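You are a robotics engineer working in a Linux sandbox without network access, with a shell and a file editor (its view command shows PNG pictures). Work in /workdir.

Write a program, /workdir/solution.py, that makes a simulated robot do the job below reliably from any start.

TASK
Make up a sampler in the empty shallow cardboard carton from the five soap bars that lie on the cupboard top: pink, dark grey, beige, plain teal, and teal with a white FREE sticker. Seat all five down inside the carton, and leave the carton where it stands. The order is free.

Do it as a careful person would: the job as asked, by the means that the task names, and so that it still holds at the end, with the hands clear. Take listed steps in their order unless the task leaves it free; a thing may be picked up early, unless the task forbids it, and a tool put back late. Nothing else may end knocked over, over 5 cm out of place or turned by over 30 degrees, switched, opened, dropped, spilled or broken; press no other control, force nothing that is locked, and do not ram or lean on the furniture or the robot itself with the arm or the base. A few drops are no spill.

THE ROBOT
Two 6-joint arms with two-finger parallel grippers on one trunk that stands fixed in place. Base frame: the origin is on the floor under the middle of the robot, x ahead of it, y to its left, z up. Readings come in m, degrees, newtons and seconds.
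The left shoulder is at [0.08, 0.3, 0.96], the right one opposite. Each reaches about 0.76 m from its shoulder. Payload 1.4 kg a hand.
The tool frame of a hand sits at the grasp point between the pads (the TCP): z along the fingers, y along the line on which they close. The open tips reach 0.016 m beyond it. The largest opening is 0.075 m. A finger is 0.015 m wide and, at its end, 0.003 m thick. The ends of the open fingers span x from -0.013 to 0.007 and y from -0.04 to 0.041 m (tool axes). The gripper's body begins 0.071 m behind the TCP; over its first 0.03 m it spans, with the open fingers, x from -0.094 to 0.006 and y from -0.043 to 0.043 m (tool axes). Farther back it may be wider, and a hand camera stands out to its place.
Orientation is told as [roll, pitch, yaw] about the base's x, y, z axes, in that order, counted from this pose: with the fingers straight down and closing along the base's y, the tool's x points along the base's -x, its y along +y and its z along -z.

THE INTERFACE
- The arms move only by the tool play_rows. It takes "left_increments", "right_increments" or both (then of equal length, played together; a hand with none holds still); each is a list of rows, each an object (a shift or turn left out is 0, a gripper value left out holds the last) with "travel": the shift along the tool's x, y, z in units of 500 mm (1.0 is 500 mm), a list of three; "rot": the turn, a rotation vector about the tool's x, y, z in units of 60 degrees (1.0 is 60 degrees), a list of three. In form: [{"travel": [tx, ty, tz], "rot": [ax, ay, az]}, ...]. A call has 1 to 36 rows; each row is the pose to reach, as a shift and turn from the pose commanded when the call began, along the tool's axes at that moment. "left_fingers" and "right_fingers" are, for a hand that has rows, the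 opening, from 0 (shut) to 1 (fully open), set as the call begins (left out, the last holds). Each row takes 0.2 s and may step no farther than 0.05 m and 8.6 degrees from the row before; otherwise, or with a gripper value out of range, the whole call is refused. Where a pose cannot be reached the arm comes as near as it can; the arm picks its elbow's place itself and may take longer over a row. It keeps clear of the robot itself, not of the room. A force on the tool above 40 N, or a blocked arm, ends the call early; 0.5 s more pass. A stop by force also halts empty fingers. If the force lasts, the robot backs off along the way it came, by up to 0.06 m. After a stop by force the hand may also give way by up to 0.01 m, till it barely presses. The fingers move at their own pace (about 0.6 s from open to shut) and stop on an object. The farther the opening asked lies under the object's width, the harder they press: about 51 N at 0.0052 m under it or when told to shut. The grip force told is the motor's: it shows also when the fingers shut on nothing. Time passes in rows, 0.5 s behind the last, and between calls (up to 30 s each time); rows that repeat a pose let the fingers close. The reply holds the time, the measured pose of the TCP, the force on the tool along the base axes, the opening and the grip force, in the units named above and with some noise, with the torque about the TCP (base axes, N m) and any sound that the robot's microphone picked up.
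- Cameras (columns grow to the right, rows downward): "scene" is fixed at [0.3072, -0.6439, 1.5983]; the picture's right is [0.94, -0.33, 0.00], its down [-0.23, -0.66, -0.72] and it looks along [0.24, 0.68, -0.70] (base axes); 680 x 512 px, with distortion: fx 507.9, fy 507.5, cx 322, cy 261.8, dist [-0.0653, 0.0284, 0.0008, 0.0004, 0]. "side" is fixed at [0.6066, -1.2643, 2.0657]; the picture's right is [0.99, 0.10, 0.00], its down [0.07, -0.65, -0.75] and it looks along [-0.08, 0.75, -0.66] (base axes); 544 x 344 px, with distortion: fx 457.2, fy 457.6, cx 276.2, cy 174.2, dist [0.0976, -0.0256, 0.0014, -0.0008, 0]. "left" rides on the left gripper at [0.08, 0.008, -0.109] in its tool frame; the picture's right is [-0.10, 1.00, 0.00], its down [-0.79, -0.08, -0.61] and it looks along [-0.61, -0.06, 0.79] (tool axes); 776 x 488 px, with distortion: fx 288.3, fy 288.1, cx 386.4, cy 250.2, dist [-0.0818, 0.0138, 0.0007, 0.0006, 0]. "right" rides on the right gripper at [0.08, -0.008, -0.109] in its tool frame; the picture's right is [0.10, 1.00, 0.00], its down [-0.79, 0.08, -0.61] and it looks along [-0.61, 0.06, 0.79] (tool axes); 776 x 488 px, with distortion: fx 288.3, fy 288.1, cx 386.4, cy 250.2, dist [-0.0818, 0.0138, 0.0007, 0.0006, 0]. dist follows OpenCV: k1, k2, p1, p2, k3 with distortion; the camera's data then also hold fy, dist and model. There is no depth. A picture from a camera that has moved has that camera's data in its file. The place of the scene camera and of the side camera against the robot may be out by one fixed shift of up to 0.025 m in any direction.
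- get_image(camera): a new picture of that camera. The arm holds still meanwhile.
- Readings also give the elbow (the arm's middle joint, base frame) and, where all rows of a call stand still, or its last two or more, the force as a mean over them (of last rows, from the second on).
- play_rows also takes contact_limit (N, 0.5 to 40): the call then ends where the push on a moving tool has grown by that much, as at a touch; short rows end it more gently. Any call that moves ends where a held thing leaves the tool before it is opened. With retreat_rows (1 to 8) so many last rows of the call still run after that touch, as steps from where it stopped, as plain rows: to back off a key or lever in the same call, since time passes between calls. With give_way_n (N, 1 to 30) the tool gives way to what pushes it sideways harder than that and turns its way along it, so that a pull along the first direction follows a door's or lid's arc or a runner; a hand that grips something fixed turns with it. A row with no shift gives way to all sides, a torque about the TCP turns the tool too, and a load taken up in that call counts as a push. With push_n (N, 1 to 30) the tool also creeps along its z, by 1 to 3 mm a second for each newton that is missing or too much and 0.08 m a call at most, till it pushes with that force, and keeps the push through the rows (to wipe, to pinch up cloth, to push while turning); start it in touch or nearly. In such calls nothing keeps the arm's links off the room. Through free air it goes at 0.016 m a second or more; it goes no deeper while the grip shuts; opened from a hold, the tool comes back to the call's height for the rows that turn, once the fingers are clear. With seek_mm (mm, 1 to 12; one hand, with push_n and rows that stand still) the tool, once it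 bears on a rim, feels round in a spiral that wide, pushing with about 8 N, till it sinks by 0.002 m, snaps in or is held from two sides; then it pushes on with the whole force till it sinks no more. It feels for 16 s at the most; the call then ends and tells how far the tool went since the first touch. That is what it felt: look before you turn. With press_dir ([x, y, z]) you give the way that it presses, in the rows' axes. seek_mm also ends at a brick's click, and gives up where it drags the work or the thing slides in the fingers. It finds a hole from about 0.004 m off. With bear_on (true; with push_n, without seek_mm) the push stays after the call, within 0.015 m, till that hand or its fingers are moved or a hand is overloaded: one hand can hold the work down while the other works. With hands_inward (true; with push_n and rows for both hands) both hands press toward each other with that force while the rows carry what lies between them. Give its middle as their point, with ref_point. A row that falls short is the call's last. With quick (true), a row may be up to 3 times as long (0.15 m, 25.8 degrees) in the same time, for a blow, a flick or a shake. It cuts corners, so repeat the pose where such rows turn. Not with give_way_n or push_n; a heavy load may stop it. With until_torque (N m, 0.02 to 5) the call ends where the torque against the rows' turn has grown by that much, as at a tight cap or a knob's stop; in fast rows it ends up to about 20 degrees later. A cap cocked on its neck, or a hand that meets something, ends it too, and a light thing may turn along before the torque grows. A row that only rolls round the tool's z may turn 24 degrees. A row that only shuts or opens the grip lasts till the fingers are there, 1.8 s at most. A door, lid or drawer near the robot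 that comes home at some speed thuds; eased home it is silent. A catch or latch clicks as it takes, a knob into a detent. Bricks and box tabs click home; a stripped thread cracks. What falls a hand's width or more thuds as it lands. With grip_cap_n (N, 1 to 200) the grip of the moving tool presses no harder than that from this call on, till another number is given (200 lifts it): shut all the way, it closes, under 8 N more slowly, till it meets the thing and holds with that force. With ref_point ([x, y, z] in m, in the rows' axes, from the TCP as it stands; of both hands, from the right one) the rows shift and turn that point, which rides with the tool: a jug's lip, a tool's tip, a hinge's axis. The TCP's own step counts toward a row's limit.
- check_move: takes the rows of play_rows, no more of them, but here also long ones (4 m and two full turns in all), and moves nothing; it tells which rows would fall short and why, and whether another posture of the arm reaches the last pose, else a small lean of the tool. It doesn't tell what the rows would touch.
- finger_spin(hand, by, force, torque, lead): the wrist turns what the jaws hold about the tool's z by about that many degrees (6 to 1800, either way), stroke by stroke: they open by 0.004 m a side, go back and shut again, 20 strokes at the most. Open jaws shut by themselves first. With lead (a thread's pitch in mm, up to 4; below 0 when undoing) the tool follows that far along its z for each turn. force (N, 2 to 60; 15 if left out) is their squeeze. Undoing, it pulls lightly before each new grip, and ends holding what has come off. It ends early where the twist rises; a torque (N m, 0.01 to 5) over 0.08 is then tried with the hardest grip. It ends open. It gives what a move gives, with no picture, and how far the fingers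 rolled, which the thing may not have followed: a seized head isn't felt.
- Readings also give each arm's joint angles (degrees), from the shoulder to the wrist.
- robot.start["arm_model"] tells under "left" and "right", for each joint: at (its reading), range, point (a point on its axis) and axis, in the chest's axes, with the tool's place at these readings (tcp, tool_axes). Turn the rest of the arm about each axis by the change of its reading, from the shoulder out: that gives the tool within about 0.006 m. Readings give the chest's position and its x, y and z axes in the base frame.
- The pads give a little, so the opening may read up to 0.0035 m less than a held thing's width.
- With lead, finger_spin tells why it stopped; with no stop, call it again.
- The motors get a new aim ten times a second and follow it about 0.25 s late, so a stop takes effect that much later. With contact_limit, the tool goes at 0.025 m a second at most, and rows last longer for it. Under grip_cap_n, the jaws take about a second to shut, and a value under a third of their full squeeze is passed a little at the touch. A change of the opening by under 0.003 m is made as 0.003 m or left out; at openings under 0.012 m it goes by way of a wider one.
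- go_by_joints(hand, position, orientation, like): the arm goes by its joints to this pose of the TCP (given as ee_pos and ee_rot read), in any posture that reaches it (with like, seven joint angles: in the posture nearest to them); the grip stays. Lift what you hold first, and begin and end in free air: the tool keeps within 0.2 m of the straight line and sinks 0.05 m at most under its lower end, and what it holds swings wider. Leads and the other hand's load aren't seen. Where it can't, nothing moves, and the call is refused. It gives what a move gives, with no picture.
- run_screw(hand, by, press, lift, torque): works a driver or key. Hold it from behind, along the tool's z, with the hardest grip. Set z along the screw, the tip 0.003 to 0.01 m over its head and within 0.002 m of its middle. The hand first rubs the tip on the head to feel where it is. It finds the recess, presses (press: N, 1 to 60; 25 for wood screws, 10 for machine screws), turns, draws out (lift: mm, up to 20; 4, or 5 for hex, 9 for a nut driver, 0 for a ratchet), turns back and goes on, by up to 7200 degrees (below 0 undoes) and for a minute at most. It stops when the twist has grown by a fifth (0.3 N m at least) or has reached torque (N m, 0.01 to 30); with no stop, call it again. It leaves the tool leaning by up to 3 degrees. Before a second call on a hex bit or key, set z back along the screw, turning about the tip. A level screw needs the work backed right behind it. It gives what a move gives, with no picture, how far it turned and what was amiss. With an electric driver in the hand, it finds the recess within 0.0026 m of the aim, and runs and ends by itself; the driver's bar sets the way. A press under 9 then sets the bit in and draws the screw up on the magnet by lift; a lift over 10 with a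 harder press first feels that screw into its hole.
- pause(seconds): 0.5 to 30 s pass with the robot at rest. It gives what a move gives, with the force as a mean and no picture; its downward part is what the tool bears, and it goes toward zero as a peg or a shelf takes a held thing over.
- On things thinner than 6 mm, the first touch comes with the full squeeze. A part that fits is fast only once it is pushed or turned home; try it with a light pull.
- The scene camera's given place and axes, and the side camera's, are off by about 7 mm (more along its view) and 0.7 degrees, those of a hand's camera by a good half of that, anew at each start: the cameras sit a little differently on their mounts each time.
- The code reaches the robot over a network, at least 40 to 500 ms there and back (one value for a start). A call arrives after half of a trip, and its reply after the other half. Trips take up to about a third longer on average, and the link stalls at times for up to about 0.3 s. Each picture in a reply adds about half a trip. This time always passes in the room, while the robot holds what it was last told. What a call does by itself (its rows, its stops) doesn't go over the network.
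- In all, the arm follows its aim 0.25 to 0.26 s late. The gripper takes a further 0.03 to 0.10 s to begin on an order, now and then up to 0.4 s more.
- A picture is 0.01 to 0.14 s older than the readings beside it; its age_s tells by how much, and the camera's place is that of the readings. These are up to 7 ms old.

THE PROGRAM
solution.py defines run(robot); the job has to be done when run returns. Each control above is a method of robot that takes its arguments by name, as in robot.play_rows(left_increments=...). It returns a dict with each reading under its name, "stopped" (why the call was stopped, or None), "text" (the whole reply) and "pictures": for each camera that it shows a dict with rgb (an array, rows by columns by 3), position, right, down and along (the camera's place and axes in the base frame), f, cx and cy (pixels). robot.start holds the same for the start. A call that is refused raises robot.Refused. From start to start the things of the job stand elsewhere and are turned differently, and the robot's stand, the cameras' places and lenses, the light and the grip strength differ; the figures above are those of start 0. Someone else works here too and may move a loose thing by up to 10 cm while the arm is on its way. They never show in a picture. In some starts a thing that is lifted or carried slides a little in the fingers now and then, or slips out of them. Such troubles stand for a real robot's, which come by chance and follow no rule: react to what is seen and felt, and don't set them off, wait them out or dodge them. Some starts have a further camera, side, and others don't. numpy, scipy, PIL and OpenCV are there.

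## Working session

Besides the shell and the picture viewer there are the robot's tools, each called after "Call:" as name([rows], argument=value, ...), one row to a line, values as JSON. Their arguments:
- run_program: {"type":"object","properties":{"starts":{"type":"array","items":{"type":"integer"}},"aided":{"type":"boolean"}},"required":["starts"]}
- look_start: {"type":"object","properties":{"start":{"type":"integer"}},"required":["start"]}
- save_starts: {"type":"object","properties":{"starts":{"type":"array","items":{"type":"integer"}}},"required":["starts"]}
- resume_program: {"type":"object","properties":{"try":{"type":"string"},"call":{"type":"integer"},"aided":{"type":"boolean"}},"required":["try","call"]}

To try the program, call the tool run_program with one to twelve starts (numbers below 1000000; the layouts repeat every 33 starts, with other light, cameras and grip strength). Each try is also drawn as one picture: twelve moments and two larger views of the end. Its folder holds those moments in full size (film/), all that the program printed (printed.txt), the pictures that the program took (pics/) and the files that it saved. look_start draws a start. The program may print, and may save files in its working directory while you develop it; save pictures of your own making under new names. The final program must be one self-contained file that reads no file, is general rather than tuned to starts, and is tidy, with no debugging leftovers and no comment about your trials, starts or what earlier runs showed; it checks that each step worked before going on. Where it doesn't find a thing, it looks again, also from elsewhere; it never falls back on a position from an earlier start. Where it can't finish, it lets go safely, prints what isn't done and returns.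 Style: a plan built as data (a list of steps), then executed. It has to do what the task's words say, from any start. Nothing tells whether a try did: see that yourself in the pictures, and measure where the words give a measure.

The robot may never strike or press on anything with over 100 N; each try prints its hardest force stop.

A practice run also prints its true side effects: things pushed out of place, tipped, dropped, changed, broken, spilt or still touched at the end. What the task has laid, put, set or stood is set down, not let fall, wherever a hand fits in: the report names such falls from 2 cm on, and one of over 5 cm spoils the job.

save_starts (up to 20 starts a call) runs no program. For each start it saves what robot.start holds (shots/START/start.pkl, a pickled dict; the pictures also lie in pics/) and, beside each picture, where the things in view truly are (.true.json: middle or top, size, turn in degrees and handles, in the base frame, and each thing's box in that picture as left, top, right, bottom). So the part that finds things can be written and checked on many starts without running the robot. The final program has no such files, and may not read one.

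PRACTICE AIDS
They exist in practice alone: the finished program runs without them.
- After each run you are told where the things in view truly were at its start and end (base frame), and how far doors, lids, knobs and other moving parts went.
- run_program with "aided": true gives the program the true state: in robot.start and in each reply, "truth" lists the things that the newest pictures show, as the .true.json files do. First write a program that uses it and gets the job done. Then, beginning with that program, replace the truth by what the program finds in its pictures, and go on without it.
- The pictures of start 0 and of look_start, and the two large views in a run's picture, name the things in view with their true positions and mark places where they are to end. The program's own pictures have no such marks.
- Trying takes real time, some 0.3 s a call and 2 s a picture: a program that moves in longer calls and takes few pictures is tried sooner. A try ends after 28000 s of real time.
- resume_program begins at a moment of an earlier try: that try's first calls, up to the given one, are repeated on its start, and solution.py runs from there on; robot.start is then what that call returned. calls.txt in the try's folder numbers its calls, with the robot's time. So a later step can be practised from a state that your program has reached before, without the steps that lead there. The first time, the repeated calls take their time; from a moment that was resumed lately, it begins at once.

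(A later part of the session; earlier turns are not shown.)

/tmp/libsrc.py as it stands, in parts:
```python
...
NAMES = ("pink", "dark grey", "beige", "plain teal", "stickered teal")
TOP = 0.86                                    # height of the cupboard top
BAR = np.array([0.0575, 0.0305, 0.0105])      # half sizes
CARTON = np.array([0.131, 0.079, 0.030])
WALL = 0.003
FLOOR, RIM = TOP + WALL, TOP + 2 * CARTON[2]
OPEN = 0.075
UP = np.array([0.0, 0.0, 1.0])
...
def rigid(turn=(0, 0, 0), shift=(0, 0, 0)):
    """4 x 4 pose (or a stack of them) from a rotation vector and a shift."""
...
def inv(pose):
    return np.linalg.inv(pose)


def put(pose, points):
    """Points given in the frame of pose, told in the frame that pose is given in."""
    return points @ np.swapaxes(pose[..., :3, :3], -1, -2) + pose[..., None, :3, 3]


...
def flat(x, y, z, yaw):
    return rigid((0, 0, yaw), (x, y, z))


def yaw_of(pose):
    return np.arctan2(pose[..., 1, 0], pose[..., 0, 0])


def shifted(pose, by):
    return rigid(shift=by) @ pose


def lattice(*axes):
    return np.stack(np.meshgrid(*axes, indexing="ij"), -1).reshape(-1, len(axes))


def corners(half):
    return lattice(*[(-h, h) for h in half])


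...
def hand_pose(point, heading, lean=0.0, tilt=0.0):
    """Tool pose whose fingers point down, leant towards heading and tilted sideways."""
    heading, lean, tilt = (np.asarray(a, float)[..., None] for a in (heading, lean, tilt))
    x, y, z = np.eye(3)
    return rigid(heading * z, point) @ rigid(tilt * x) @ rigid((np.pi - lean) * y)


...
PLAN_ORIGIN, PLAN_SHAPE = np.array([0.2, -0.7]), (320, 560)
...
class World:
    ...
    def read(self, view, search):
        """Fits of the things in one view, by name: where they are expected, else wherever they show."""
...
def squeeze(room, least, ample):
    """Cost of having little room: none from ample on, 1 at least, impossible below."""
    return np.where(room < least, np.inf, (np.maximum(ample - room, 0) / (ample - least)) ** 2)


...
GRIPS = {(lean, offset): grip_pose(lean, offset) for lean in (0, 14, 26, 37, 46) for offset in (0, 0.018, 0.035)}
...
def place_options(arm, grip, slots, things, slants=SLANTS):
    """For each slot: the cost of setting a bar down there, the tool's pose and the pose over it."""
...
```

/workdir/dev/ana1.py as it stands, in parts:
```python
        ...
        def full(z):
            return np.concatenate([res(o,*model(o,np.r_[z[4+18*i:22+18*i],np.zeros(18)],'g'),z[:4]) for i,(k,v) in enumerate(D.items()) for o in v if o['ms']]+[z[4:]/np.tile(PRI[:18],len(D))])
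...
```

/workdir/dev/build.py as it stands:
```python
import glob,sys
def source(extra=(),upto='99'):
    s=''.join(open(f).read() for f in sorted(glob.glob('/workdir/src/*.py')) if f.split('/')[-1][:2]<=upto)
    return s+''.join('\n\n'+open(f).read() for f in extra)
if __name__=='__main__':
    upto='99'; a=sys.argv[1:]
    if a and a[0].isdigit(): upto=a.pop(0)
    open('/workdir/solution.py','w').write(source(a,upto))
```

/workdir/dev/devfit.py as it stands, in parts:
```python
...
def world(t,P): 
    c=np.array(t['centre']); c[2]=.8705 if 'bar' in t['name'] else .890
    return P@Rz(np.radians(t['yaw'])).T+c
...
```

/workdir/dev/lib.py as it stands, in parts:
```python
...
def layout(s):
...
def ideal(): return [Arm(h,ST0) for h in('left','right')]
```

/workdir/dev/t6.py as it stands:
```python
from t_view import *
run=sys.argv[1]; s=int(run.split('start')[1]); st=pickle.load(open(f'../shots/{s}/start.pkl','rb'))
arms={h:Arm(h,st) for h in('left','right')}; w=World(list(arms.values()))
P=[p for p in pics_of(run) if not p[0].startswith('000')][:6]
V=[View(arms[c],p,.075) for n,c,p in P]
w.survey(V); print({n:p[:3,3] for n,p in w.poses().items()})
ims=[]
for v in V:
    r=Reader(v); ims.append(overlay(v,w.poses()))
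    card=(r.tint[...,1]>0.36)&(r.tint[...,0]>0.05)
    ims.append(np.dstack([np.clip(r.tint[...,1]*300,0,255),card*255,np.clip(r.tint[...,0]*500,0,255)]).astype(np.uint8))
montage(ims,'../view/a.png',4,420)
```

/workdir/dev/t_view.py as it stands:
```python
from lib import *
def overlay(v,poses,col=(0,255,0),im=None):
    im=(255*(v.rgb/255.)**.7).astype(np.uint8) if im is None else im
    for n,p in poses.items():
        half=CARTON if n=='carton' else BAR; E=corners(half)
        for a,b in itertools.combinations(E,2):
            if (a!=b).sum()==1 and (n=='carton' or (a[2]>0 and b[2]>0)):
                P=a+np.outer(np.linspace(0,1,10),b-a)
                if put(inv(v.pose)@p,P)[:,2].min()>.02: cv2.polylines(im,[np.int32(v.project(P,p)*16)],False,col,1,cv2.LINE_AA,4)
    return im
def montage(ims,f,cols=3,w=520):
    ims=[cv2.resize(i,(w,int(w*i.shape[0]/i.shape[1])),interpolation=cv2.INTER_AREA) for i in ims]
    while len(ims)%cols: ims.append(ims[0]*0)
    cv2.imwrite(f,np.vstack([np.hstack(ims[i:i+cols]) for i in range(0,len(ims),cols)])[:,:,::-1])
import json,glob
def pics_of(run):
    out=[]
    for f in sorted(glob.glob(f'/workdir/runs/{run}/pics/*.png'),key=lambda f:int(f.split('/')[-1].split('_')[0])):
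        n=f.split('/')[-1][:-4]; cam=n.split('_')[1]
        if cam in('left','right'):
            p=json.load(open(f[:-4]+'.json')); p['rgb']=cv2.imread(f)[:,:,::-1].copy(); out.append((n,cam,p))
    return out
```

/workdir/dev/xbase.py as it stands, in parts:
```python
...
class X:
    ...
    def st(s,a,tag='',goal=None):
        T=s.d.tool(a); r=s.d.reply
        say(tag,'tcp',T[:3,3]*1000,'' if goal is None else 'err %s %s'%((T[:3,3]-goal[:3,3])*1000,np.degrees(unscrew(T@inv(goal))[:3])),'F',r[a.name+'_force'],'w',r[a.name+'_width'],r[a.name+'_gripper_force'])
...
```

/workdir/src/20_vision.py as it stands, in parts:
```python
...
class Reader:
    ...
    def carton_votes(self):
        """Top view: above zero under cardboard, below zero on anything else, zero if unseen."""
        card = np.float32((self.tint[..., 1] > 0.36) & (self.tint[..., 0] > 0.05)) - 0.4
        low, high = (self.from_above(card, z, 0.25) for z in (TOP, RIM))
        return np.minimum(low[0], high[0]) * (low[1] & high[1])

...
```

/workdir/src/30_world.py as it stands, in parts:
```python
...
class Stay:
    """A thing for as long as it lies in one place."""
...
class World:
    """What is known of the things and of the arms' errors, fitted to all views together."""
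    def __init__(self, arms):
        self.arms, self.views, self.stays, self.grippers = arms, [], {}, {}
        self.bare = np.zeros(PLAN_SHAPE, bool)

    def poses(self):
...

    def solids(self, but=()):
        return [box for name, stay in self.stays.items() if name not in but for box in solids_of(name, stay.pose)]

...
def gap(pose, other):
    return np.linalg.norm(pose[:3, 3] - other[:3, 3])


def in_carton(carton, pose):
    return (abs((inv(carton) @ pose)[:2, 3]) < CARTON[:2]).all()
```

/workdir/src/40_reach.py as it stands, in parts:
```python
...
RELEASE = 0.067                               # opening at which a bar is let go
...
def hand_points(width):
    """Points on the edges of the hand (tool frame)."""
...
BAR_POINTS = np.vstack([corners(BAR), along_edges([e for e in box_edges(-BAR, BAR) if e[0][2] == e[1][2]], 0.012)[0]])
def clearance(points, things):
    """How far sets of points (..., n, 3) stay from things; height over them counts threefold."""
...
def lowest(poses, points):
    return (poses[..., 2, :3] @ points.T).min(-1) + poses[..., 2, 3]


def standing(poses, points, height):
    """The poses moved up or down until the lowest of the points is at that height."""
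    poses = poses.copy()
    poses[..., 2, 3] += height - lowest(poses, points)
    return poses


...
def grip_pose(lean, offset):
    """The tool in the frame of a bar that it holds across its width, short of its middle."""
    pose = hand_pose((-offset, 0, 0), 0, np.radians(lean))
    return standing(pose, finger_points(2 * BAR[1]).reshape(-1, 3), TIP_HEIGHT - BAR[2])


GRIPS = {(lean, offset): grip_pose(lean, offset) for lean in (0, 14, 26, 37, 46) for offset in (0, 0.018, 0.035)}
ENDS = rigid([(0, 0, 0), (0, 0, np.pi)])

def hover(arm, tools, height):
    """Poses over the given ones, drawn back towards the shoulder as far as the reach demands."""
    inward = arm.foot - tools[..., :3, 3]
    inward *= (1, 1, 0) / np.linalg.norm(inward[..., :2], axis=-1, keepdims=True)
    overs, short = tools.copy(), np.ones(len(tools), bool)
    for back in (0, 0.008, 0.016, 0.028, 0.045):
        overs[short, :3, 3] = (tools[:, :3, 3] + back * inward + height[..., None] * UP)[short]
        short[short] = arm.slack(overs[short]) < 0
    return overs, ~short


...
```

```bash
cd /workdir; python3 - <<'E'
import re
p='src/20_vision.py'; s=open(p).read()
s=s.replace("""card = np.float32((self.tint[..., 1] > 0.36) & (self.tint[..., 0] > 0.05)) - 0.4""",
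"""card = np.clip((self.tint[..., 1] - 0.19) / 0.12, 0, 1) * (self.tint[..., 0] > 0.1) - 0.4""")
open(p,'w').write(s)
E
cd dev; python3 t6.py 007_start14; python3 t6.py 007_start13
cat > t8.py <<'E'
from lib import *
def grid(level):
    z=FLOOR+BAR[2]*(1+2*level); out=[]
    for yaw in np.radians(YAWS):
        reach=CARTON[:2]-WALL-0.004-abs(flat(0,0,0,yaw)[:2,:2])@BAR[:2]
        if reach.min()<0: continue
        xy=lattice(*[np.linspace(-r,r,1+2*int(round(r/0.006))) for r in reach])
        out.append(rigid((0,0,yaw),np.c_[xy,np.full(len(xy),z-TOP-CARTON[2])]))
    return np.concatenate(out)
YAWS=[0,90]
G=grid(0); print(len(G))
def gaps(A,B):
    # side and end gap of each A against each B
    C=put(inv(A)[:,None]@B[None],corners(BAR)[::2])[...,:2]
    return np.maximum(C.min(2),-C.max(2))-BAR[:2]
g=gaps(G,G); room=np.maximum(g[...,0]+.006,g[...,1]); room=np.minimum(room,room.T)
pair=squeeze(room,.010,.018)
arms=ideal()
for s in map(int,sys.argv[1:]):
    T=layout(s); c=T['carton']; t=time.time()
    tab=np.array([[place_options(a,gp,c@G,{'carton':c})[0] for gp in GRIPS.values()] for a in arms]); t1=time.time()-t
    res=[]
    for cost in(tab[0].min(0),tab[1].min(0),tab.min((0,1))):
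        ok=np.flatnonzero(np.isfinite(cost)); P=pair[np.ix_(ok,ok)]; cc=cost[ok]; best=(np.inf,)
        for i in range(len(ok)):
            js=np.flatnonzero(np.isfinite(P[i])); js=js[js>i]
            if len(js)<2: continue
            v=cc[js]+P[i,js]; M=v[:,None]+v[None]+P[np.ix_(js,js)]+cc[i]; k=np.unravel_index(M.argmin(),M.shape)
            if M[k]<best[0]: best=(M[k],ok[i],ok[js[k[0]]],ok[js[k[1]]])
        res.append(best)
    print(s,c[:2,3],'%4.0f'%np.degrees(yaw_of(c)),'%.0fs'%t1,['%.1f'%r[0] for r in res],[(int(G[i][0,3]*1000),int(G[i][1,3]*1000),int(np.degrees(yaw_of(G[i]))),'LR'[tab[:,:,i].min(1).argmin()],list(GRIPS)[tab[:,:,i].min(0).argmin()],round(tab[:,:,i].min(),1)) for i in res[2][1:]],flush=True)
E
python3 t8.py 0 1 2 3 4 5 6 7 8 9 > /tmp/a.txt & python3 t8.py 10 11 12 13 14 15 16 17 18 19 > /tmp/b.txt; wait; cat /tmp/a.txt /tmp/b.txt | sed 's/np.float64//g'
```

```text
{'beige': array([0.55, 0.35, 0.87]), 'pink': array([0.53, 0.23, 0.87]), 'plain teal': array([0.66, 0.17, 0.87]), 'stickered teal': array([ 0.46, -0.21,  0.87]), 'carton': array([0.49, 0.02, 0.89])}
{'plain teal': array([0.72, 0.2 , 0.87]), 'pink': array([0.48, 0.22, 0.87]), 'beige': array([0.45, 0.34, 0.87]), 'stickered teal': array([ 0.44, -0.2 ,  0.87]), 'carton': array([0.57, 0.  , 0.89])}
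510
0 [0.67 0.02]    8 1s ['inf', 'inf', 'inf'] []
1 [0.56 0.07]   22 3s ['1.1', '6.5', '1.1'] [(-75, 0, 89, 'L', (26, 0.018), (0.3)), (5, -7, 89, 'L', (26, 0.035), (0.0)), (81, 0, 89, 'L', (37, 0.018), (0.6))]
2 [ 0.45 -0.04]  -90 6s ['0.9', '0.8', '0.8'] [(-75, -7, 89, 'L', (14, 0.018), (0.3)), (0, -7, 89, 'L', (14, 0), (0.0)), (75, -7, 89, 'R', (14, 0), (0.3))]
3 [ 0.62 -0.02]   10 2s ['inf', '6.8', '6.8'] [(-66, -35, 0, 'R', (37, 0), (2.4)), (-66, 35, 0, 'R', (46, 0), (2.4)), (60, 0, 0, 'R', (46, 0), (1.1))]
4 [ 0.62 -0.06]  165 2s ['inf', '6.4', '6.4'] [(66, -35, 0, 'L', (46, 0), (2.4)), (66, 35, 0, 'L', (46, 0), (2.4)), (-40, 0, 89, 'R', (46, 0), (0.7))]
5 [0.61 0.08]  -93 1s ['1.2', 'inf', '1.2'] [(-70, -7, 89, 'L', (37, 0), (0.3)), (5, -7, 89, 'L', (37, 0.018), (0.0)), (81, -7, 89, 'L', (37, 0.018), (0.6))]
6 [0.57 0.01]    7 3s ['2.4', '6.1', '2.4'] [(-75, -7, 89, 'L', (46, 0), (0.5)), (0, -7, 89, 'L', (46, 0.018), (0.1)), (75, -7, 89, 'L', (46, 0.018), (1.5))]
7 [0.51 0.04]  169 6s ['1.2', '1.1', '1.0'] [(-81, -7, 89, 'R', (37, 0.018), (0.6)), (-5, -7, 89, 'R', (37, 0), (0.0)), (70, -7, 89, 'L', (0, 0.035), (0.1))]
8 [ 0.5  -0.04]  -90 4s ['1.1', '0.9', '0.9'] [(-75, -7, 89, 'L', (26, 0), (0.3)), (0, -7, 89, 'L', (14, 0.035), (0.0)), (75, -7, 89, 'R', (14, 0.018), (0.3))]
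9 [ 0.57 -0.05]   38 3s ['1.2', '5.5', '1.2'] [(-81, 7, 89, 'L', (37, 0.018), (0.6)), (-5, -7, 89, 'L', (46, 0), (0.0)), (70, -7, 89, 'L', (46, 0.018), (0.3))]
510
10 [0.5  0.09]  151 4s ['1.4', '1.1', '1.0'] [(-81, -7, 89, 'R', (37, 0.018), (0.6)), (-5, -7, 89, 'R', (37, 0), (0.0)), (70, -7, 89, 'L', (0, 0), (0.1))]
11 [0.54 0.03]  179 5s ['1.2', '1.6', '1.2'] [(-81, 0, 89, 'L', (37, 0.018), (0.8)), (-5, 0, 89, 'L', (46, 0), (0.0)), (75, 0, 89, 'L', (26, 0.035), (0.3))]
12 [0.56 0.01]  169 3s ['5.5', '1.5', '1.5'] [(-75, 0, 89, 'R', (46, 0), (0.7)), (0, -7, 89, 'R', (46, 0), (0.0)), (75, -7, 89, 'R', (46, 0), (0.5))]
13 [0.58 0.01]  -20 3s ['5.8', '1.3', '1.3'] [(-70, -7, 89, 'R', (37, 0), (0.3)), (5, 0, 89, 'R', (46, 0), (0.0)), (81, 0, 89, 'R', (46, 0), (0.8))]
14 [0.5  0.01]  -90 5s ['0.9', '0.9', '0.8'] [(-75, -7, 89, 'L', (14, 0.035), (0.3)), (0, -7, 89, 'L', (26, 0), (0.0)), (75, 0, 89, 'R', (14, 0.035), (0.3))]
15 [0.56 0.05]   -3 4s ['3.2', '6.4', '3.2'] [(-81, -7, 89, 'L', (46, 0.035), (1.8)), (-5, 0, 89, 'L', (46, 0.018), (0.2)), (70, 0, 89, 'L', (46, 0), (1.0))]
16 [0.63 0.05]  -47 1s ['6.7', '3.0', '3.0'] [(-75, 0, 89, 'R', (46, 0), (1.0)), (0, -7, 89, 'R', (46, 0), (0.5)), (75, 0, 89, 'R', (46, 0), (1.3))]
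17 [ 0.69 -0.07]  -20 1s ['inf', 'inf', 'inf'] []
18 [ 0.51 -0.02]  -93 4s ['1.0', '0.9', '0.9'] [(-75, -7, 89, 'L', (26, 0), (0.3)), (0, -7, 89, 'L', (26, 0), (0.0)), (75, -7, 89, 'R', (14, 0.035), (0.3))]
19 [ 0.42 -0.1 ]  -91 4s ['1.0', '0.8', '0.8'] [(-75, -7, 89, 'R', (0, 0.018), (0.3)), (0, -7, 89, 'L', (0, 0), (0.0)), (75, -7, 89, 'R', (0, 0), (0.3))]
```

```bash
cd /workdir/dev; cat > t9.py <<'E'
exec(open('t8.py').read().split('for s in map')[0].replace('YAWS=[0,90]','YAWS=range(0,180,15)'))
for s in map(int,sys.argv[1:]):
  T=layout(s); c=T['carton']; t=time.time()
  for lev in(0,1):
    G=grid(lev)
    tab=np.array([[place_options(a,gp,c@G,{'carton':c})[0] for gp in GRIPS.values()] for a in arms]); t1=time.time()-t
    Y=np.round(np.degrees(yaw_of(G))); sg=np.sign(c[0,0])
    print(s,'level',lev,'%.0fs'%t1)
    for y in np.unique(Y):
        o=[]
        for k in(0,1):
            cost=tab[k].min(0); m=(Y==y)&(cost<2); o.append('LR'[k]+(' %4d..%4d'%(1000*(G[m,0,3]*sg).min(),1000*(G[m,0,3]*sg).max()) if m.any() else '     -     '))
        print('   ',y,*o,end=';')
    print()
    cost=tab.min((0,1)); ok=np.flatnonzero(np.isfinite(cost)); g=gaps(G[ok],G[ok]); room=np.maximum(g[...,0]+.006,g[...,1]); room=np.minimum(room,room.T); P=squeeze(room,.010,.018)
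    cc=cost[ok]; best=(np.inf,)
    if lev==0:
      for i in range(len(ok)):
        js=np.flatnonzero(np.isfinite(P[i])); js=js[js>i]
        if len(js)<2: continue
        v=cc[js]+P[i,js]; M=v[:,None]+v[None]+P[np.ix_(js,js)]+cc[i]; k=np.unravel_index(M.argmin(),M.shape)
        if M[k]<best[0]: best=(M[k],ok[i],ok[js[k[0]]],ok[js[k[1]]])
    else:
        M=cc[:,None]+cc[None]+P; k=np.unravel_index(M.argmin(),M.shape); best=(M[k],ok[k[0]],ok[k[1]])
    print('  best',best[0],[(int(G[i][0,3]*1000),int(G[i][1,3]*1000),int(np.degrees(yaw_of(G[i]))),'LR'[tab[:,:,i].min(1).argmin()],list(GRIPS)[tab[:,:,i].min(0).argmin()],round(tab[:,:,i].min(),1)) for i in best[1:]],flush=True)
E
python3 t9.py 0 3 > /tmp/a.txt & python3 t9.py 17 4 > /tmp/b.txt; wait; cat /tmp/a.txt /tmp/b.txt | sed 's/np.float64//g'
```

```text
1776
0 level 0 3s
    0.0 L  -66..  24 R  -66..  24;    15.0 L  -54..  12 R  -60..  12;    30.0 L  -35.. -35 R  -53..   5;    45.0 L     -      R  -43..  18;    60.0 L     -      R  -37..   6;    75.0 L     -      R  -36.. -30;    90.0 L  -58.. -17 R     -     ;    105.0 L  -55..  12 R     -     ;    120.0 L  -56..  31 R     -     ;    135.0 L  -61..  37 R     -     ;    150.0 L  -58..   5 R  -35..  -5;    165.0 L  -60..  12 R  -54..  12;
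  best inf []
0 level 1 6s
    0.0 L  -66..  30 R  -66..  24;    15.0 L  -60..  24 R  -60..  12;    30.0 L  -53.. -35 R  -58..  11;    45.0 L     -      R  -61..  24;    60.0 L     -      R  -68..   0;    75.0 L  -73.. -61 R  -67.. -24;    90.0 L  -75.. -17 R     -     ;    105.0 L  -73..  18 R     -     ;    120.0 L  -68..  43 R     -     ;    135.0 L  -61..  55 R     -     ;    150.0 L  -58..  17 R  -53.. -11;    165.0 L  -60..  18 R  -60..  12;
  best 1.0205705763323563 [(-62, 0, 119, 'L', (46, 0), (0.0)), (25, 0, 119, 'L', (46, 0.035), (0.8))]
3 level 0 5s
    0.0 L  -66..  24 R  -66..  60;    15.0 L  -54..  18 R  -60..  30;    30.0 L  -41.. -35 R  -58..  29;    45.0 L     -      R  -61..  55;    60.0 L     -      R  -62..  62;    75.0 L  -67.. -42 R  -55..  24;    90.0 L  -70..  17 R  -64.. -11;    105.0 L  -67..  42 R  -61.. -42;    120.0 L  -62..  62 R  -50.. -18;    135.0 L  -61..  55 R  -55..  30;    150.0 L  -58..   5 R  -58..  23;    165.0 L  -60..  12 R  -60..  30;
  best 6.824230820498135 [(-66, -35, 0, 'R', (37, 0), (2.4)), (-66, 35, 0, 'R', (46, 0), (2.4)), (60, 0, 0, 'R', (46, 0), (1.1))]
3 level 1 11s
    0.0 L  -66..  42 R  -66..  60;    15.0 L  -60..  30 R  -60..  54;    30.0 L  -53.. -35 R  -58..  41;    45.0 L     -      R  -61..  55;    60.0 L     -      R  -68..  56;    75.0 L  -73.. -18 R  -73..  24;    90.0 L  -81..  23 R  -75.. -17;    105.0 L  -73..  55 R  -73.. -49;    120.0 L  -68..  62 R  -62.. -25;    135.0 L  -61..  55 R  -61..  24;    150.0 L  -58..  29 R  -58..  35;    165.0 L  -60..  30 R  -60..  54;
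  best 0.4939963294279405 [(36, -17, 0, 'R', (37, 0.035), (0.5)), (-70, -7, 89, 'L', (46, 0.035), (0.0))]
1776
17 level 0 2s
    0.0 L  -60.. -12 R  -66..  24;    15.0 L     -      R  -60..  12;    30.0 L     -      R  -58..   5;    45.0 L     -      R  -61..  37;    60.0 L     -      R  -62..  37;    75.0 L     -      R  -55..  18;    90.0 L     -      R  -64..  -5;    105.0 L     -      R     -     ;    120.0 L     -      R     -     ;    135.0 L     -      R     -     ;    150.0 L     -      R     -     ;    165.0 L  -54.. -18 R  -48..  12;
  best inf []
17 level 1 4s
    0.0 L  -60.. -12 R  -66..  30;    15.0 L  -54.. -18 R  -60..  18;    30.0 L     -      R  -58..  17;    45.0 L     -      R  -61..  55;    60.0 L     -      R  -68..  56;    75.0 L     -      R  -73..  36;    90.0 L     -      R  -81..   0;    105.0 L     -      R  -73.. -42;    120.0 L     -      R     -     ;    135.0 L  -43.. -43 R     -     ;    150.0 L  -53.. -17 R     -     ;    165.0 L  -54.. -12 R  -54..  12;
  best 0.8819685413429956 [(-55, 0, 75, 'R', (46, 0.018), (0.0)), (24, 0, 75, 'R', (46, 0.035), (0.8))]
4 level 0 5s
    0.0 L  -66..  24 R  -66..  60;    15.0 L  -60..  12 R  -60..  54;    30.0 L  -47..   5 R  -58..  29;    45.0 L     -      R  -61..  55;    60.0 L     -      R  -68..  62;    75.0 L     -      R  -73..  73;    90.0 L     -      R  -81..  58;    105.0 L  -42.. -12 R  -79..   0;    120.0 L  -43..  18 R  -62.. -37;    135.0 L  -55..  37 R  -55.. -30;    150.0 L  -58..   5 R  -53..  17;    165.0 L  -60..  12 R  -60..  54;
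  best 4.294582921348819 [(-73, 0, 75, 'R', (46, 0.018), (0.8)), (6, 0, 75, 'R', (46, 0), (0.1)), (79, 0, 75, 'R', (46, 0.018), (2.3))]
4 level 1 12s
    0.0 L  -66..  30 R  -66..  66;    15.0 L  -60..  30 R  -60..  60;    30.0 L  -53..  11 R  -58..  53;    45.0 L  -55.. -30 R  -61..  61;    60.0 L     -      R  -68..  68;    75.0 L     -      R  -79..  73;    90.0 L  -70.. -52 R  -81..  58;    105.0 L  -73.. -12 R  -79..  12;    120.0 L  -68..  18 R  -62.. -31;    135.0 L  -61..  37 R  -55.. -37;    150.0 L  -58..  23 R  -53..  23;    165.0 L  -60..  18 R  -60..  54;
  best 0.0 [(-31, 0, 59, 'R', (46, 0.018), (0.0)), (62, 0, 59, 'R', (37, 0), (0.0))]
```

```bash
cd /workdir; python3 - <<'E'
p='src/40_reach.py'; s=open(p).read()
a=s.index('def hover(arm')
s=s[:a]+'''# Least joint slack (radians) and least room (m): a plan keeps something in hand for its execution.
PLANNING, DOING = (0.02, 0.003), (-0.01, 0.0005)
# A tool pose, the pose over it from which it is reached, and what that costs.
Option = namedtuple("Option", "cost tool over")


def hover(arm, tools, height, slack):
    """Poses over the given ones, drawn back towards the shoulder as far as the reach demands."""
    inward = arm.foot - tools[..., :3, 3]
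    inward *= (1, 1, 0) / np.linalg.norm(inward[..., :2], axis=-1, keepdims=True)
    overs, short = tools.copy(), np.ones(len(tools), bool)
    for back in (0, 0.008, 0.016, 0.028, 0.045):
        overs[short, :3, 3] = (tools[:, :3, 3] + back * inward + height[..., None] * UP)[short]
        short[short] = arm.slack(overs[short]) < slack
    return overs, ~short


def rate(arm, tools, points, things, margins):
    """The options of bringing the points, which ride with the tool, down to each of these poses."""
    slack, least = margins
    cost, overs = 0.6 * squeeze(arm.slack(tools), slack, 0.2), tools.copy()
    room, live = np.full(len(tools), -1.0), np.flatnonzero(np.isfinite(cost))
    if len(live):
        points = points[(tools[live, 2, :3] @ points.T + tools[live, 2, 3:] < RIM + 0.006).any(0)]
        room[live] = clearance(put(tools[live], points), things)
        live = live[room[live] >= least]
    if len(live):
        overs[live], reached = hover(arm, tools[live], RIM + 0.014 - lowest(tools[live], points), slack)
        room[live[~reached]] = -1
        way = (overs - tools)[:, :3, 3]
        aslant = live[way[live, :2].any(1)]
        for share in (0.2, 0.4, 0.6, 0.8):
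            passing = put(tools[aslant], points) + share * way[aslant, None]
            room[aslant] = np.minimum(room[aslant], clearance(passing, things))
    return Option(cost + 2 * squeeze(room, least, 0.010), tools, overs)


def cheapest(options, extra=0):
    cost = options.cost + extra
    return Option(*(column[cost.argmin()] for column in options._replace(cost=cost)))


def above(things, height):
    """The things that stand up over this height."""
    return {name: pose for name, pose in things.items()
            if name == "carton" or put(pose, corners(BAR))[:, 2].max() > height + 0.008}


def pick_option(arm, grip, bar, things, margins):
    """The best way to take a bar with this grip; the closing fingers may turn it a little."""
    turns, pivot = np.radians([0, -7, 7]), rigid(shift=(grip[0, 3], 0, 0))
    bars = (bar @ ENDS[:, None] @ pivot @ rigid(np.outer(turns, UP)) @ inv(pivot)).reshape(-1, 4, 4)
    things = above(things, bar[2, 3] - BAR[2])
    options = rate(arm, bars @ grip, hand_points(OPEN), things, margins)
    jostling = squeeze(clearance(put(bars, BAR_POINTS), things), -0.004, 0)
    return cheapest(options, 3 * np.tile(abs(turns), 2) + jostling + 10 * abs(grip[0, 3]))


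# Ways to hold a bar askew while setting it down: pitch (far end up) and roll, in degrees.
SLANTS = [(pitch, roll) for pitch in (0, 7, -7) for roll in (0, 7, -7, 14, -14, 20, -20)
          if abs(pitch) + abs(roll) <= 21]


def place_options(arm, grip, slots, things, margins, slants=SLANTS):
    """For each slot of one level, the best way to set down a bar that is held with this grip."""
    hand = hand_points(RELEASE)
    points, body = np.vstack([hand, put(inv(grip), BAR_POINTS)]), hand[hand[:, 2] < -0.05]
    things = above(things, slots[0, 2, 3] - BAR[2])
    best = Option(np.full(len(slots), np.inf), slots.copy(), slots.copy())
    for end, (pitch, roll) in itertools.product(ENDS, np.radians(slants)):
        tool = standing(rigid((roll, 0, 0)) @ rigid((0, -pitch, 0)) @ grip, points, 0.0012 - BAR[2])
        fall = (tool @ inv(grip))[2, 3]
        if fall < 0.015 and lowest(tool, body) > 0.006 - BAR[2]:
            options = rate(arm, slots @ (end @ tool), points, things, margins)
            options.cost[:] += 70 * (fall - 0.0012)
            better = options.cost < best.cost
            for kept, new in zip(best, options):
                kept[better] = new[better]
    return best


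# A stroke of the fingertips against a bar's side: their opening, and spot and travel in the bar's frame.
Stroke = namedtuple("Stroke", "width spot travel")
# Attitudes of the shut hand for a stroke: heading against the arm's own, lean, roll (degrees).
ATTITUDES = np.radians(lattice(range(-60, 61, 15), (0, 15, 27, 38, 47, 54, 60), (-100, -80, -50, 0, 50, 80, 100)))


def stroke_options(arm, bar, stroke, things, margins):
    """The best way to make a stroke, as the options of its beginning and its end."""
    points, ground = hand_points(stroke.width), bar[2, 3] - BAR[2]
    body = points[:, 2] <= -0.05
    axis = np.argmax(np.abs(stroke.spot) / BAR)
    outward, sideways = bar[:3, axis] * np.sign(stroke.spot[axis]), bar[:3, 1 - axis]
    contact, travel = put(bar, np.array([stroke.spot]))[0], bar[:3, :3] @ stroke.travel
    if stroke.width:
        attitudes = hand_pose(contact, np.arctan2(-outward[1], -outward[0]), np.radians(np.arange(22, 47, 3)))
    else:
        heading, lean, roll = ATTITUDES.T
        attitudes = hand_pose(contact, heading + bearing(arm, contact), lean) @ rigid(np.outer(roll, UP))
    found = []
    for height in (0.005, 0.009, 0.013):
        starts = standing(attitudes, points[~body], ground + height)
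        placed = put(starts, points[~body]) - contact
        depth = np.where(placed[..., 2] < BAR[2] + 0.001, -placed @ outward, -np.inf)
        leading = depth > depth.max(1, keepdims=True) - 0.003
        beside = (placed @ sideways * leading).sum(1) / leading.sum(1)
        starts[:, :3, 3] += np.outer(depth.max(1) + 0.006, outward) - np.outer(beside, sideways)
        begin, middle, end = (rate(arm, shifted(starts, share * (travel - 0.006 * outward)), points, things, margins)
                              for share in (0, 0.5, 1))
        cost = (np.max([begin.cost, middle.cost, end.cost], axis=0) + 60 * height
                + squeeze(clearance(put(starts, points[body]), {"bar": bar}), 0.003, 0.01)
                + squeeze(lowest(starts, points[body]) - ground, 0.006, 0.015)
                + 2 * np.maximum(starts[:, :3, 2] @ outward, 0) + abs(starts[:, :3, 2] @ sideways))
        found.append([cheapest(options._replace(cost=cost)) for options in (begin, end)])
    return min(found, key=lambda pair: pair[0].cost)


def bearing(arm, point):
    return np.arctan2(point[..., 1] - arm.foot[1], point[..., 0] - arm.foot[0])


def vantages(arm, point):
    """Tool poses from which the hand's camera has the point in open view, from three sides."""
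    for heading in bearing(arm, point) + np.radians([0, 30, -30]):
        for slant in np.radians(np.arange(22, 63, 8)):
            eye = point - 0.26 * np.array([np.sin(slant) * np.cos(heading), np.sin(slant) * np.sin(heading),
                                           -np.cos(slant)])
            pose = hand_pose((0, 0, 0), heading, slant - np.radians(17))
            pose = shifted(pose, eye - (pose @ arm.mount)[:3, 3])
            if arm.slack(pose) > 0.05 and lowest(pose, hand_points(OPEN)) > RIM + 0.025:
                yield pose
                break
'''
s=s.replace('''GRIPS = {(lean, offset): grip_pose(lean, offset) for lean in (0, 14, 26, 37, 46) for offset in (0, 0.018, 0.035)}''',
'''GRIPS = [grip_pose(lean, offset) for lean in (0, 14, 26, 37, 46) for offset in (0, 0.018, 0.035)]''')
open(p,'w').write(s)
E
cat > src/50_plan.py <<'E'


# ---------------------------------------------------------------------------------- planning

# action is "carry" (how: the grip) or "shove" (how: the stroke); goal is in the carton's frame.
Step = namedtuple("Step", "action name arm how goal")
RELAY, DRAW = 2.5, 6.0                        # costs of setting a bar down on the way, and of shoving it
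INSIDE = CARTON[:2] - WALL


def level_of(carton, pose):
    """The layer (0 or 1) in which a bar lies flat inside the carton, else None."""
    local = put(inv(carton) @ pose, corners(BAR))
    if (abs(local[:, :2]) < CARTON[:2] + 0.003).all() and local[:, 2].max() < CARTON[2] - 0.005:
        return int(local[:, 2].mean() + CARTON[2] > WALL + 2 * BAR[2]) if abs(pose[2, 2]) > 0.99 else None


def slot_grid(level, yaws, spacing):
    """Poses in which a bar could lie in one layer, in the carton's frame."""
    slots = []
    for yaw in np.radians(yaws):
        play = INSIDE - 0.004 - abs(flat(0, 0, 0, yaw)[:2, :2]) @ BAR[:2]
        if play.min() >= 0:
            axes = [np.linspace(-p, p, 1 + 2 * round(p / spacing)) for p in play]
            slots.append(rigid((0, 0, yaw), lattice(*axes, [WALL + BAR[2] * (1 + 2 * level) - CARTON[2]])))
    return np.concatenate(slots)


SLOTS = slot_grid(0, (0, 75, 90, 105), 0.006), slot_grid(1, range(0, 180, 15), 0.009)


def finger_room(slots, others):
    """For each pair of bars, the gap that is left between them for a finger."""
    def one_way(a, b):
        points = put(inv(a)[:, None] @ b, corners(BAR)[::2])[..., :2]
        gaps = np.maximum(points.min(2), -points.max(2)) - BAR[:2]
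        return np.maximum(gaps[..., 0] + 0.006, gaps[..., 1])
    return np.minimum(one_way(slots, others), one_way(others, slots).T)


def footing(slots, bars):
    """How far each slot's middle lies within what these bars would hold up."""
    spots = lattice(np.linspace(-0.054, 0.054, 19), np.linspace(-0.027, 0.027, 10), [0])
    borne = np.any([(abs(put(inv(bar) @ slots, spots)[..., :2]) < BAR[:2] - 0.002).all(2) for bar in bars], axis=0)
    angles = np.linspace(0, 2 * np.pi, 16, endpoint=False)
    outwards = spots[:, :2] @ np.array([np.cos(angles), np.sin(angles)])
    return np.where(borne[..., None], outwards, -1).max(1).min(1)


def slid(bar, stroke, turning):
    """The poses that a bar passes through in a stroke, if it turns so readily."""
    poses, step = [bar], bar[:3, :3] @ stroke.travel / 6
    for _ in range(6):
        lever = poses[-1][:3, :3] @ stroke.spot
        turn = turning * np.cross(lever, step) / (0.05**2 + lever @ lever)
        contact = poses[-1][:3, 3] + lever
        poses.append(rigid(turn * UP, contact + step) @ shifted(poses[-1], -contact))
    return poses[1:]


class Planner:
    """Builds the list of steps that fills the carton: three bars on its floor and two on them."""

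    def __init__(self, world, failures):
        self.arms, self.ground, self.failures = world.arms, world.ground, failures
        self.things = world.flattened()
        self.carton = self.things["carton"]

    def plan(self):
        """The steps as far as they can be foreseen."""
        plan = []
        while self.bars(None) and len(plan) < 16:
            steps = self.next_steps()
            if not steps:
                break
            for step in steps:
                self.things[step.name] = self.carton @ step.goal
                if step.action == "shove" and step.how.width:
                    self.close_up()
            plan += steps
        return plan

    def bars(self, level):
        return [name for name in NAMES if name in self.things and level_of(self.carton, self.things[name]) == level]

    def without(self, *names):
        return {name: pose for name, pose in self.things.items() if name not in names}

    def next_steps(self):
        count = min(3 - len(self.bars(0)), len(self.bars(None)))
        if count <= 0:
            return self.fill(1, SLOTS[1], len(self.bars(None))) or self.fill(0, SLOTS[0], 1)
        across = SLOTS[0][(abs(SLOTS[0][:, 0, 0]) < 0.01) & (abs(SLOTS[0][:, 1, 3]) < 0.008)]
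        feed = across[abs(self.depth(across) + 0.025) < 0.03]
        return (self.fill(0, SLOTS[0], count, limit=1.5) or self.push() or self.fill(0, feed, 1, limit=1.5)
                or self.fill(0, SLOTS[0], count) or self.fill(0, SLOTS[0], 1))

    def depth(self, slots):
        """How far along the carton the slots lie, counted away from the robot."""
        return slots[..., 0, 3] * np.sign(self.carton[:2, 0] @ self.carton[:2, 3])

    def each_grip(self, cost):
        return np.array([[cost(arm, grip) for grip in GRIPS] for arm in self.arms])

    def picking(self, name):
        """What it costs to take the bar, by arm and grip."""
        def cost(arm, grip):
            failed = sum(step.name == name and step.arm is arm and step.how is grip for step in self.failures)
            return pick_option(arm, grip, self.things[name], self.without(name), PLANNING).cost + 1.5 * failed
        return self.each_grip(cost)

    def placing(self, poses, things, slants=SLANTS):
        """What it costs to set a bar down, by arm, grip and pose."""
        return self.each_grip(lambda arm, grip: place_options(arm, grip, poses, things, PLANNING, slants).cost)

    def fill(self, level, slots, count, limit=np.inf):
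        """Choose count slots of a layer and the bars for them; gives the steps for the first."""
        loose, slots = self.bars(None), self.carton @ slots
        if self.bars(level):
            slots = slots[finger_room(slots, np.array([self.things[n] for n in self.bars(level)])).min(1) > 0.006]
        wobbly = np.zeros(len(slots))
        if level:
            wobbly = squeeze(footing(slots, [self.things[name] for name in self.bars(0)]), 0.012, 0.024)
        slots, wobbly = slots[np.isfinite(wobbly)], wobbly[np.isfinite(wobbly)]
        if not len(slots):
            return None
        inner = {name: pose for name, pose in self.things.items() if in_carton(self.carton, pose)}
        placing = self.placing(slots, {n: p for n, p in inner.items() if n not in loose}) + wobbly
        usable = placing.min((0, 1)) < limit
        slots, placing = slots[usable], placing[..., usable]
        picking = {name: self.picking(name) for name in loose}
        costs = np.array([np.minimum((picks[..., None] + placing).min((0, 1)),
                                     placing.min((0, 1)) + min(picks.min() + RELAY, DRAW))
                          for picks in picking.values()])
        for pairs in best_sets(costs, 1.5 * squeeze(finger_room(slots, slots), 0.010, 0.020), count):
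            pairs.sort(key=lambda pair: (np.isinf(picking[loose[pair[0]]].min()), -slots[pair[1], 0, 3]))
            for bar, slot in pairs:
                name = loose[bar]
                steps = self.draw(name) if np.isinf(picking[name].min()) else self.move(name, picking[name], slots[slot])
                if steps:
                    return steps
        return None

    def move(self, name, picking, slot):
        """Carry a bar to its slot, if need be by way of a spot where it can be taken afresh."""
        def carry(costs, pose):
            arm, grip = np.unravel_index(costs.argmin(), costs.shape)
            return Step("carry", name, self.arms[arm], GRIPS[grip], inv(self.carton) @ pose)

        others = self.without(name)
        placing = self.placing(slot[None], others)[..., 0]
        direct = picking + placing
        if direct.min() > picking.min() + RELAY + placing.min():
            grid = lattice(np.arange(0.3, 0.7, 0.03), np.arange(-0.3, 0.31, 0.04), np.radians(range(0, 180, 20)))
            spots = rigid(np.outer(grid[:, 2], UP), grid * (1, 1, 0) + (TOP + BAR[2]) * UP)
            spots = spots[(self.footprint_room(spots, others) > 0.015) & (self.on_ground(spots) > 0.03)]
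            resting = self.placing(spots, others, [(0, 0)]) if len(spots) else np.full((1, 1, 1), np.inf)
            first, second = picking[..., None] + resting, placing[..., None] + resting
            total = first.min((0, 1)) + second.min((0, 1))
            if total.min() < direct.min():
                best = (total + np.linalg.norm(spots[:, :3, 3] - self.things[name][:3, 3], axis=1)).argmin()
                return [carry(first[..., best], spots[best]), carry(second[..., best], slot)]
        return [carry(direct, slot)] if np.isfinite(direct.min()) else None

    def on_ground(self, poses):
        """How far the poses lie within the part of the top that things have been seen standing on."""
        return np.array([cv2.pointPolygonTest(self.ground, tuple(pose[:2, 3]), True) for pose in poses])

    def footprint_room(self, poses, things):
        room = clearance(put(poses, BAR_POINTS), things)
        return np.where([in_carton(self.carton, pose) for pose in poses], -1, room)

    def awkwardness(self, poses, things):
        """What it would cost to take a bar lying so; if it cannot be, by how far it is out of reach."""
        beyond = [np.linalg.norm(poses[:, :2, 3] - arm.foot[:2], axis=1)
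                  - (0.54 + 0.21 * abs(np.cos(yaw_of(poses) - bearing(arm, poses[:, :3, 3])))) for arm in self.arms]
        return np.minimum(self.placing(poses, things, [(0, 0)]).min((0, 1)), 4 + 30 * np.min(beyond, axis=0).clip(0))

    def draw(self, name):
        """Shove a bar that cannot be taken towards where it can."""
        bar, others = self.things[name], self.without(name)
        sides = [((x, y * BAR[1], 0), -y * np.pi / 2) for x in (-0.03, 0, 0.03) for y in (-1, 1)]
        sides += [((-BAR[0], 0, 0), 0), ((BAR[0], 0, 0), np.pi)]
        strokes = [Stroke(0.0, np.array(spot), length * flat(0, 0, 0, inward + slant)[:3, 0])
                   for spot, inward in sides for slant in np.radians([-30, 0, 30]) for length in (0.04, 0.065, 0.09)]
        ways = np.array([[slid(bar, stroke, turning) for turning in (0.4, 0.7, 1.0)] for stroke in strokes])
        room = self.footprint_room(ways.reshape(-1, 4, 4), others).reshape(len(strokes), -1).min(1)
        room -= min(self.footprint_room(bar[None], others)[0] - 0.008, 0)
        after = self.awkwardness(ways[:, :, -1].reshape(-1, 4, 4), others).reshape(-1, 3).mean(1)
        after[(after > self.awkwardness(bar[None], {})[0].clip(4) - 0.3)] = np.inf
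        after += 2 * squeeze(room, 0.001, 0.015) + squeeze(self.on_ground(ways[:, 1, -1]), 0.005, 0.03)
        best, step = np.inf, None
        for at, arm in itertools.product(np.argsort(after), self.arms):
            if after[at] + 0.5 < best:
                cost = after[at] + stroke_options(arm, bar, strokes[at], others, PLANNING)[0].cost / 2
                if cost < best:
                    best, step = cost, Step("shove", name, arm, strokes[at], inv(self.carton) @ ways[at, 1, -1])
        return step and [step]

    def row(self):
        """The bars on the carton's floor, nearest first."""
        return sorted(self.bars(0), key=lambda name: self.depth(inv(self.carton) @ self.things[name]))

    def push(self):
        """Push the bars that lie across the carton's floor on, so that the next has room within reach."""
        row = self.row()
        slots = [inv(self.carton) @ self.things[name] for name in row]
        if not row or self.bars(1) or any(abs(slot[0, 0]) > 0.3 for slot in slots):
            return None
        bar, away = self.things[row[0]], self.carton[:3, 0] * self.depth(rigid(shift=(1, 0, 0)))
        ahead = np.array([0, np.sign(bar[:3, 1] @ away), 0])
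        room = INSIDE[0] - 0.008 - BAR[1] * (2 * len(row) - 1) - self.depth(slots[0])
        for length in np.arange(room, 0.015, -0.01):
            stroke = Stroke(0.05, -BAR[1] * ahead, length * away @ bar[:3, :3])
            costs = [stroke_options(arm, bar, stroke, self.without(*row), PLANNING)[0].cost for arm in self.arms]
            if min(costs) < 2.5:
                return [Step("shove", row[0], self.arms[np.argmin(costs)], stroke,
                             inv(self.carton) @ shifted(bar, length * away))]
        return None

    def close_up(self):
        """Move each bar of the row on as far as the one before it demands."""
        row, away = self.row(), self.carton[:3, 0] * self.depth(rigid(shift=(1, 0, 0)))
        for before, name in zip(row, row[1:]):
            overlap = 2 * BAR[1] - (self.things[name] - self.things[before])[:3, 3] @ away
            self.things[name] = shifted(self.things[name], max(overlap, 0) * away)


def best_sets(costs, crowding, count):
    """The cheapest ways to pair count bars with as many slots; costs is by bar and slot."""
    least = np.float32(costs.min(0, initial=np.inf))
    sets, crowded, crowding = np.arange(len(least))[:, None], np.zeros(len(least), np.float32), np.float32(crowding)
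    for _ in range(count - 1):
        more = crowded[:, None] + sum(crowding[column] for column in sets.T)
        old, new = np.nonzero(np.isfinite(more) & (np.arange(len(least)) > sets[:, -1:]))
        sets, crowded = np.c_[sets[old], new], more[old, new]
        keep = np.argsort(crowded + least[sets].sum(1))[:60000]
        sets, crowded = sets[keep], crowded[keep]
    orders = list(itertools.permutations(range(len(costs)), count))
    totals = np.array([crowded + costs[order, sets].sum(1) for order in orders])
    return [list(zip(orders[totals[:, at].argmin()], sets[at])) for at in np.argsort(totals.min(0))[:300:20]]
E
python3 - <<'E'
p='/workdir/src/30_world.py'; s=open(p).read()
s=s.replace("""        self.bare = np.zeros(PLAN_SHAPE, bool)
""","""        self.ground = np.zeros((0, 1, 2), np.float32)
""")
s=s.replace("""    def solids(self""",'''    def flattened(self):
        """The poses, with those that lie nearly flat laid exactly so."""
        rests = {name: self.resting(stay)[0] for name, stay in self.stays.items()}
        return {name: rests[name] if pose[2, 2] > 0.995 and gap(pose, rests[name]) < 0.006 else pose
                for name, pose in self.poses().items()}

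    def note_ground(self):
        """Widen the part of the top that is known to bear things."""
        feet = [put(pose, corners(CARTON if name == "carton" else BAR))[:, None, :2]
                for name, pose in self.poses().items() if name == "carton" or abs(pose[2, 3] - TOP - BAR[2]) < 0.004]
        self.ground = cv2.convexHull(np.float32(np.concatenate([self.ground, *feet])))

    def solids(self''')
open(p,'w').write(s)
E
cd dev; cat > t10.py <<'E'
from lib import *
GN=[(l,o) for l in (0,14,26,37,46) for o in (0,18,35)]
def show(st):
    g=st.goal; how=GN[[x is st.how for x in GRIPS].index(True)] if st.action=='carry' else (st.how.width,(st.how.spot[:2]*1000).astype(int).tolist(),(st.how.travel[:2]*1000).astype(int).tolist())
    lev=level_of(np.eye(4),g)
    return f"{st.action[0]}:{st.name[:3]}:{st.arm.name[0].upper()}{how}>{'T' if lev is None else lev}({g[0,3]*1000:.0f},{g[1,3]*1000:.0f},{np.degrees(yaw_of(g))%180:.0f})".replace(' ','')
def plan_for(T):
    w=World(ideal()); w.stays={n:Stay(n,p) for n,p in T.items()}; w.note_ground(); P=Planner(w,[]); t=time.time(); plan=P.plan()
    return P,plan,time.time()-t
if __name__=='__main__':
  for s in map(int,sys.argv[1:]):
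    P,plan,t=plan_for(layout(s)); print(s,'%.0fs'%t,'LEFT %s'%P.bars(None) if P.bars(None) else 'ok',' '.join(map(show,plan)),flush=True)
E
export OMP_NUM_THREADS=1 OPENBLAS_NUM_THREADS=1; timeout 560 python3 t10.py 0 1 2 3 4 5 6 7 8 9 > /tmp/a.txt 2>&1 & timeout 560 python3 t10.py 10 11 12 13 14 15 16 17 18 19 > /tmp/b.txt 2>&1; wait; cat /tmp/a.txt /tmp/b.txt
```

```text
0 2s LEFT ['dark grey', 'beige', 'plain teal', 'stickered teal'] c:pin:L(46,0)>0(-41,0,90)
1 8s ok c:bei:L(37,0)>0(82,-7,90) c:pla:L(46,0)>0(-0,-7,90) c:pin:L(37,0)>0(-82,-7,90) c:sti:R(46,0)>1(34,0,60) c:dar:R(46,0)>1(-60,0,60)
2 12s ok c:bei:L(37,0)>0(0,7,90) c:dar:R(14,0)>0(82,-7,90) c:pin:L(26,0)>0(-82,-7,90) c:sti:R(0,0)>1(52,0,15) s:pla:L(0.0,[0,-30],[-44,77])>T(-189,139,130) c:pla:L(37,18)>1(-62,0,105)
3 9s ok c:pin:L(46,0)>0(-53,-7,90) s:pin:R(0.05,[0,30],[0,-52])>0(-1,-7,90) s:pin:R(0.05,[0,30],[0,-40])>0(40,-7,90) c:bei:L(46,0)>0(-53,-7,90) s:bei:R(0.05,[0,30],[0,-51])>0(-2,-7,90) s:bei:R(0.05,[0,30],[0,-30])>0(28,-7,90) c:dar:R(46,0)>0(-47,-0,90) c:sti:R(46,0)>1(-52,-0,60) s:pla:L(0.0,[-30,30],[0,-65])>T(22,200,112) c:pla:L(37,0)>T(-46,215,30) c:pla:R(46,35)>1(52,-0,60)
4 9s ok c:pin:R(46,18)>0(-74,0,75) c:dar:R(37,0)>0(0,-0,75) s:dar:L(0.05,[0,-30],[-4,17])>0(-18,-0,75) c:sti:R(46,0)>0(70,-7,90) s:bei:L(0.0,[57,0],[-77,44])>T(107,-249,127) c:bei:L(46,0)>1(57,-0,0) s:pla:L(0.0,[-30,30],[-44,-77])>T(29,-219,144) c:pla:L(46,0)>T(134,-174,35) c:pla:R(46,35)>1(-62,0,75)
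5 6s ok c:sti:R(46,0)>0(0,0,90) c:pin:L(37,0)>0(-82,-7,90) c:bei:L(37,18)>0(82,-7,90) c:dar:R(46,18)>1(53,0,105) s:pla:L(0.0,[30,-30],[0,90])>T(-210,-10,29) c:pla:L(46,0)>1(-47,-7,90)
6 8s ok c:bei:L(46,18)>0(70,-7,90) c:dar:R(37,0)>0(0,-7,90) c:pin:L(46,0)>0(-76,-7,90) c:pla:L(46,35)>1(53,-0,105) c:sti:R(37,0)>1(-57,-8,0)
7 11s ok c:dar:R(37,0)>0(-82,-7,90) c:pin:L(37,0)>0(0,7,90) c:sti:R(37,0)>0(82,0,90) c:bei:L(37,0)>1(-57,-17,180) c:pla:L(37,0)>1(53,0,105)
8 10s ok c:pin:L(37,0)>0(0,7,90) c:sti:R(26,0)>0(82,-7,90) c:dar:R(26,0)>0(-82,-7,90) c:bei:L(46,35)>1(-37,0,90) s:pla:L(0.0,[-57,0],[40,0])>T(-143,135,34) c:pla:L(46,35)>1(47,0,90)
9 10s ok c:pin:L(46,0)>0(82,-7,90) c:dar:R(37,0)>0(6,7,90) c:bei:L(46,0)>0(-76,-7,90) c:sti:R(37,0)>1(-62,0,105) s:pla:L(0.0,[-30,30],[-32,-56])>T(237,189,100) c:pla:L(46,0)>1(35,-0,105)
10 11s ok c:bei:L(26,0)>0(-82,0,90) c:dar:R(37,0)>0(0,-7,90) c:sti:R(37,0)>0(82,-7,90) c:pla:L(46,0)>1(-57,-17,0) c:pin:L(0,0)>1(53,0,105)
11 12s ok c:pin:L(46,0)>0(-82,7,90) c:bei:L(46,0)>0(0,-7,90) c:sti:R(46,0)>0(76,0,90) c:dar:R(46,0)>1(-34,0,60) s:pla:L(0.0,[-30,-30],[-44,77])>T(-147,-239,171) c:pla:L(46,0)>1(62,0,75)
12 9s ok c:sti:R(46,0)>0(-76,-0,90) c:pin:L(46,0)>0(-6,-0,90) c:dar:R(46,0)>0(76,7,90) c:bei:L(46,0)>1(-57,-0,180) c:pla:L(37,0)>1(53,-0,105)
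13 8s ok c:sti:R(46,0)>0(82,-0,90) c:bei:R(46,18)>0(0,7,90) c:dar:R(37,18)>0(-82,-7,90) c:pin:L(46,0)>1(-62,-0,105) s:pla:L(0.0,[-30,30],[0,-90])>T(13,193,148) c:pla:L(37,35)>1(47,17,0)
14 11s ok c:sti:R(26,0)>0(82,0,90) c:dar:R(37,0)>0(0,-7,90) c:pin:L(26,0)>0(-82,-7,90) c:bei:L(37,0)>1(52,0,15) s:pla:L(0.0,[30,-30],[44,77])>T(-193,114,29) c:pla:L(37,0)>1(-62,0,105)
15 10s ok c:bei:L(37,0)>0(74,-0,105) c:pin:L(37,0)>0(0,0,105) c:dar:R(26,35)>0(-74,0,105) c:sti:R(46,0)>1(-65,-0,90) s:pla:L(0.0,[30,30],[32,-56])>T(55,188,19) c:pla:L(37,0)>1(38,17,180)
16 5s ok c:sti:R(46,0)>0(70,0,90) c:pin:L(46,0)>0(0,0,90) c:dar:R(46,18)>0(-82,7,90) c:pla:L(46,18)>1(34,0,60) c:bei:L(37,0)>1(-60,0,60)
17 2s LEFT ['pink', 'beige', 'plain teal', 'stickered teal'] c:dar:R(46,0)>0(-47,-0,90)
18 10s ok c:pin:L(37,0)>0(-82,-7,90) c:dar:R(37,0)>0(-0,0,90) c:sti:R(26,0)>0(82,0,90) c:pla:L(46,35)>1(37,7,90) c:bei:L(37,18)>1(-62,0,75)
19 20s ok c:pin:L(37,0)>0(-82,7,90) c:bei:L(37,0)>0(0,0,90) s:dar:R(0.0,[-30,30],[-32,-56])>T(252,112,16) c:dar:R(14,0)>0(82,0,90) s:sti:R(0.0,[-57,0],[56,-32])>T(209,38,102) c:sti:R(0,0)>1(62,-0,105) s:pla:L(0.0,[30,30],[44,-77])>T(-296,196,107) c:pla:L(37,0)>1(-57,-8,0)
```

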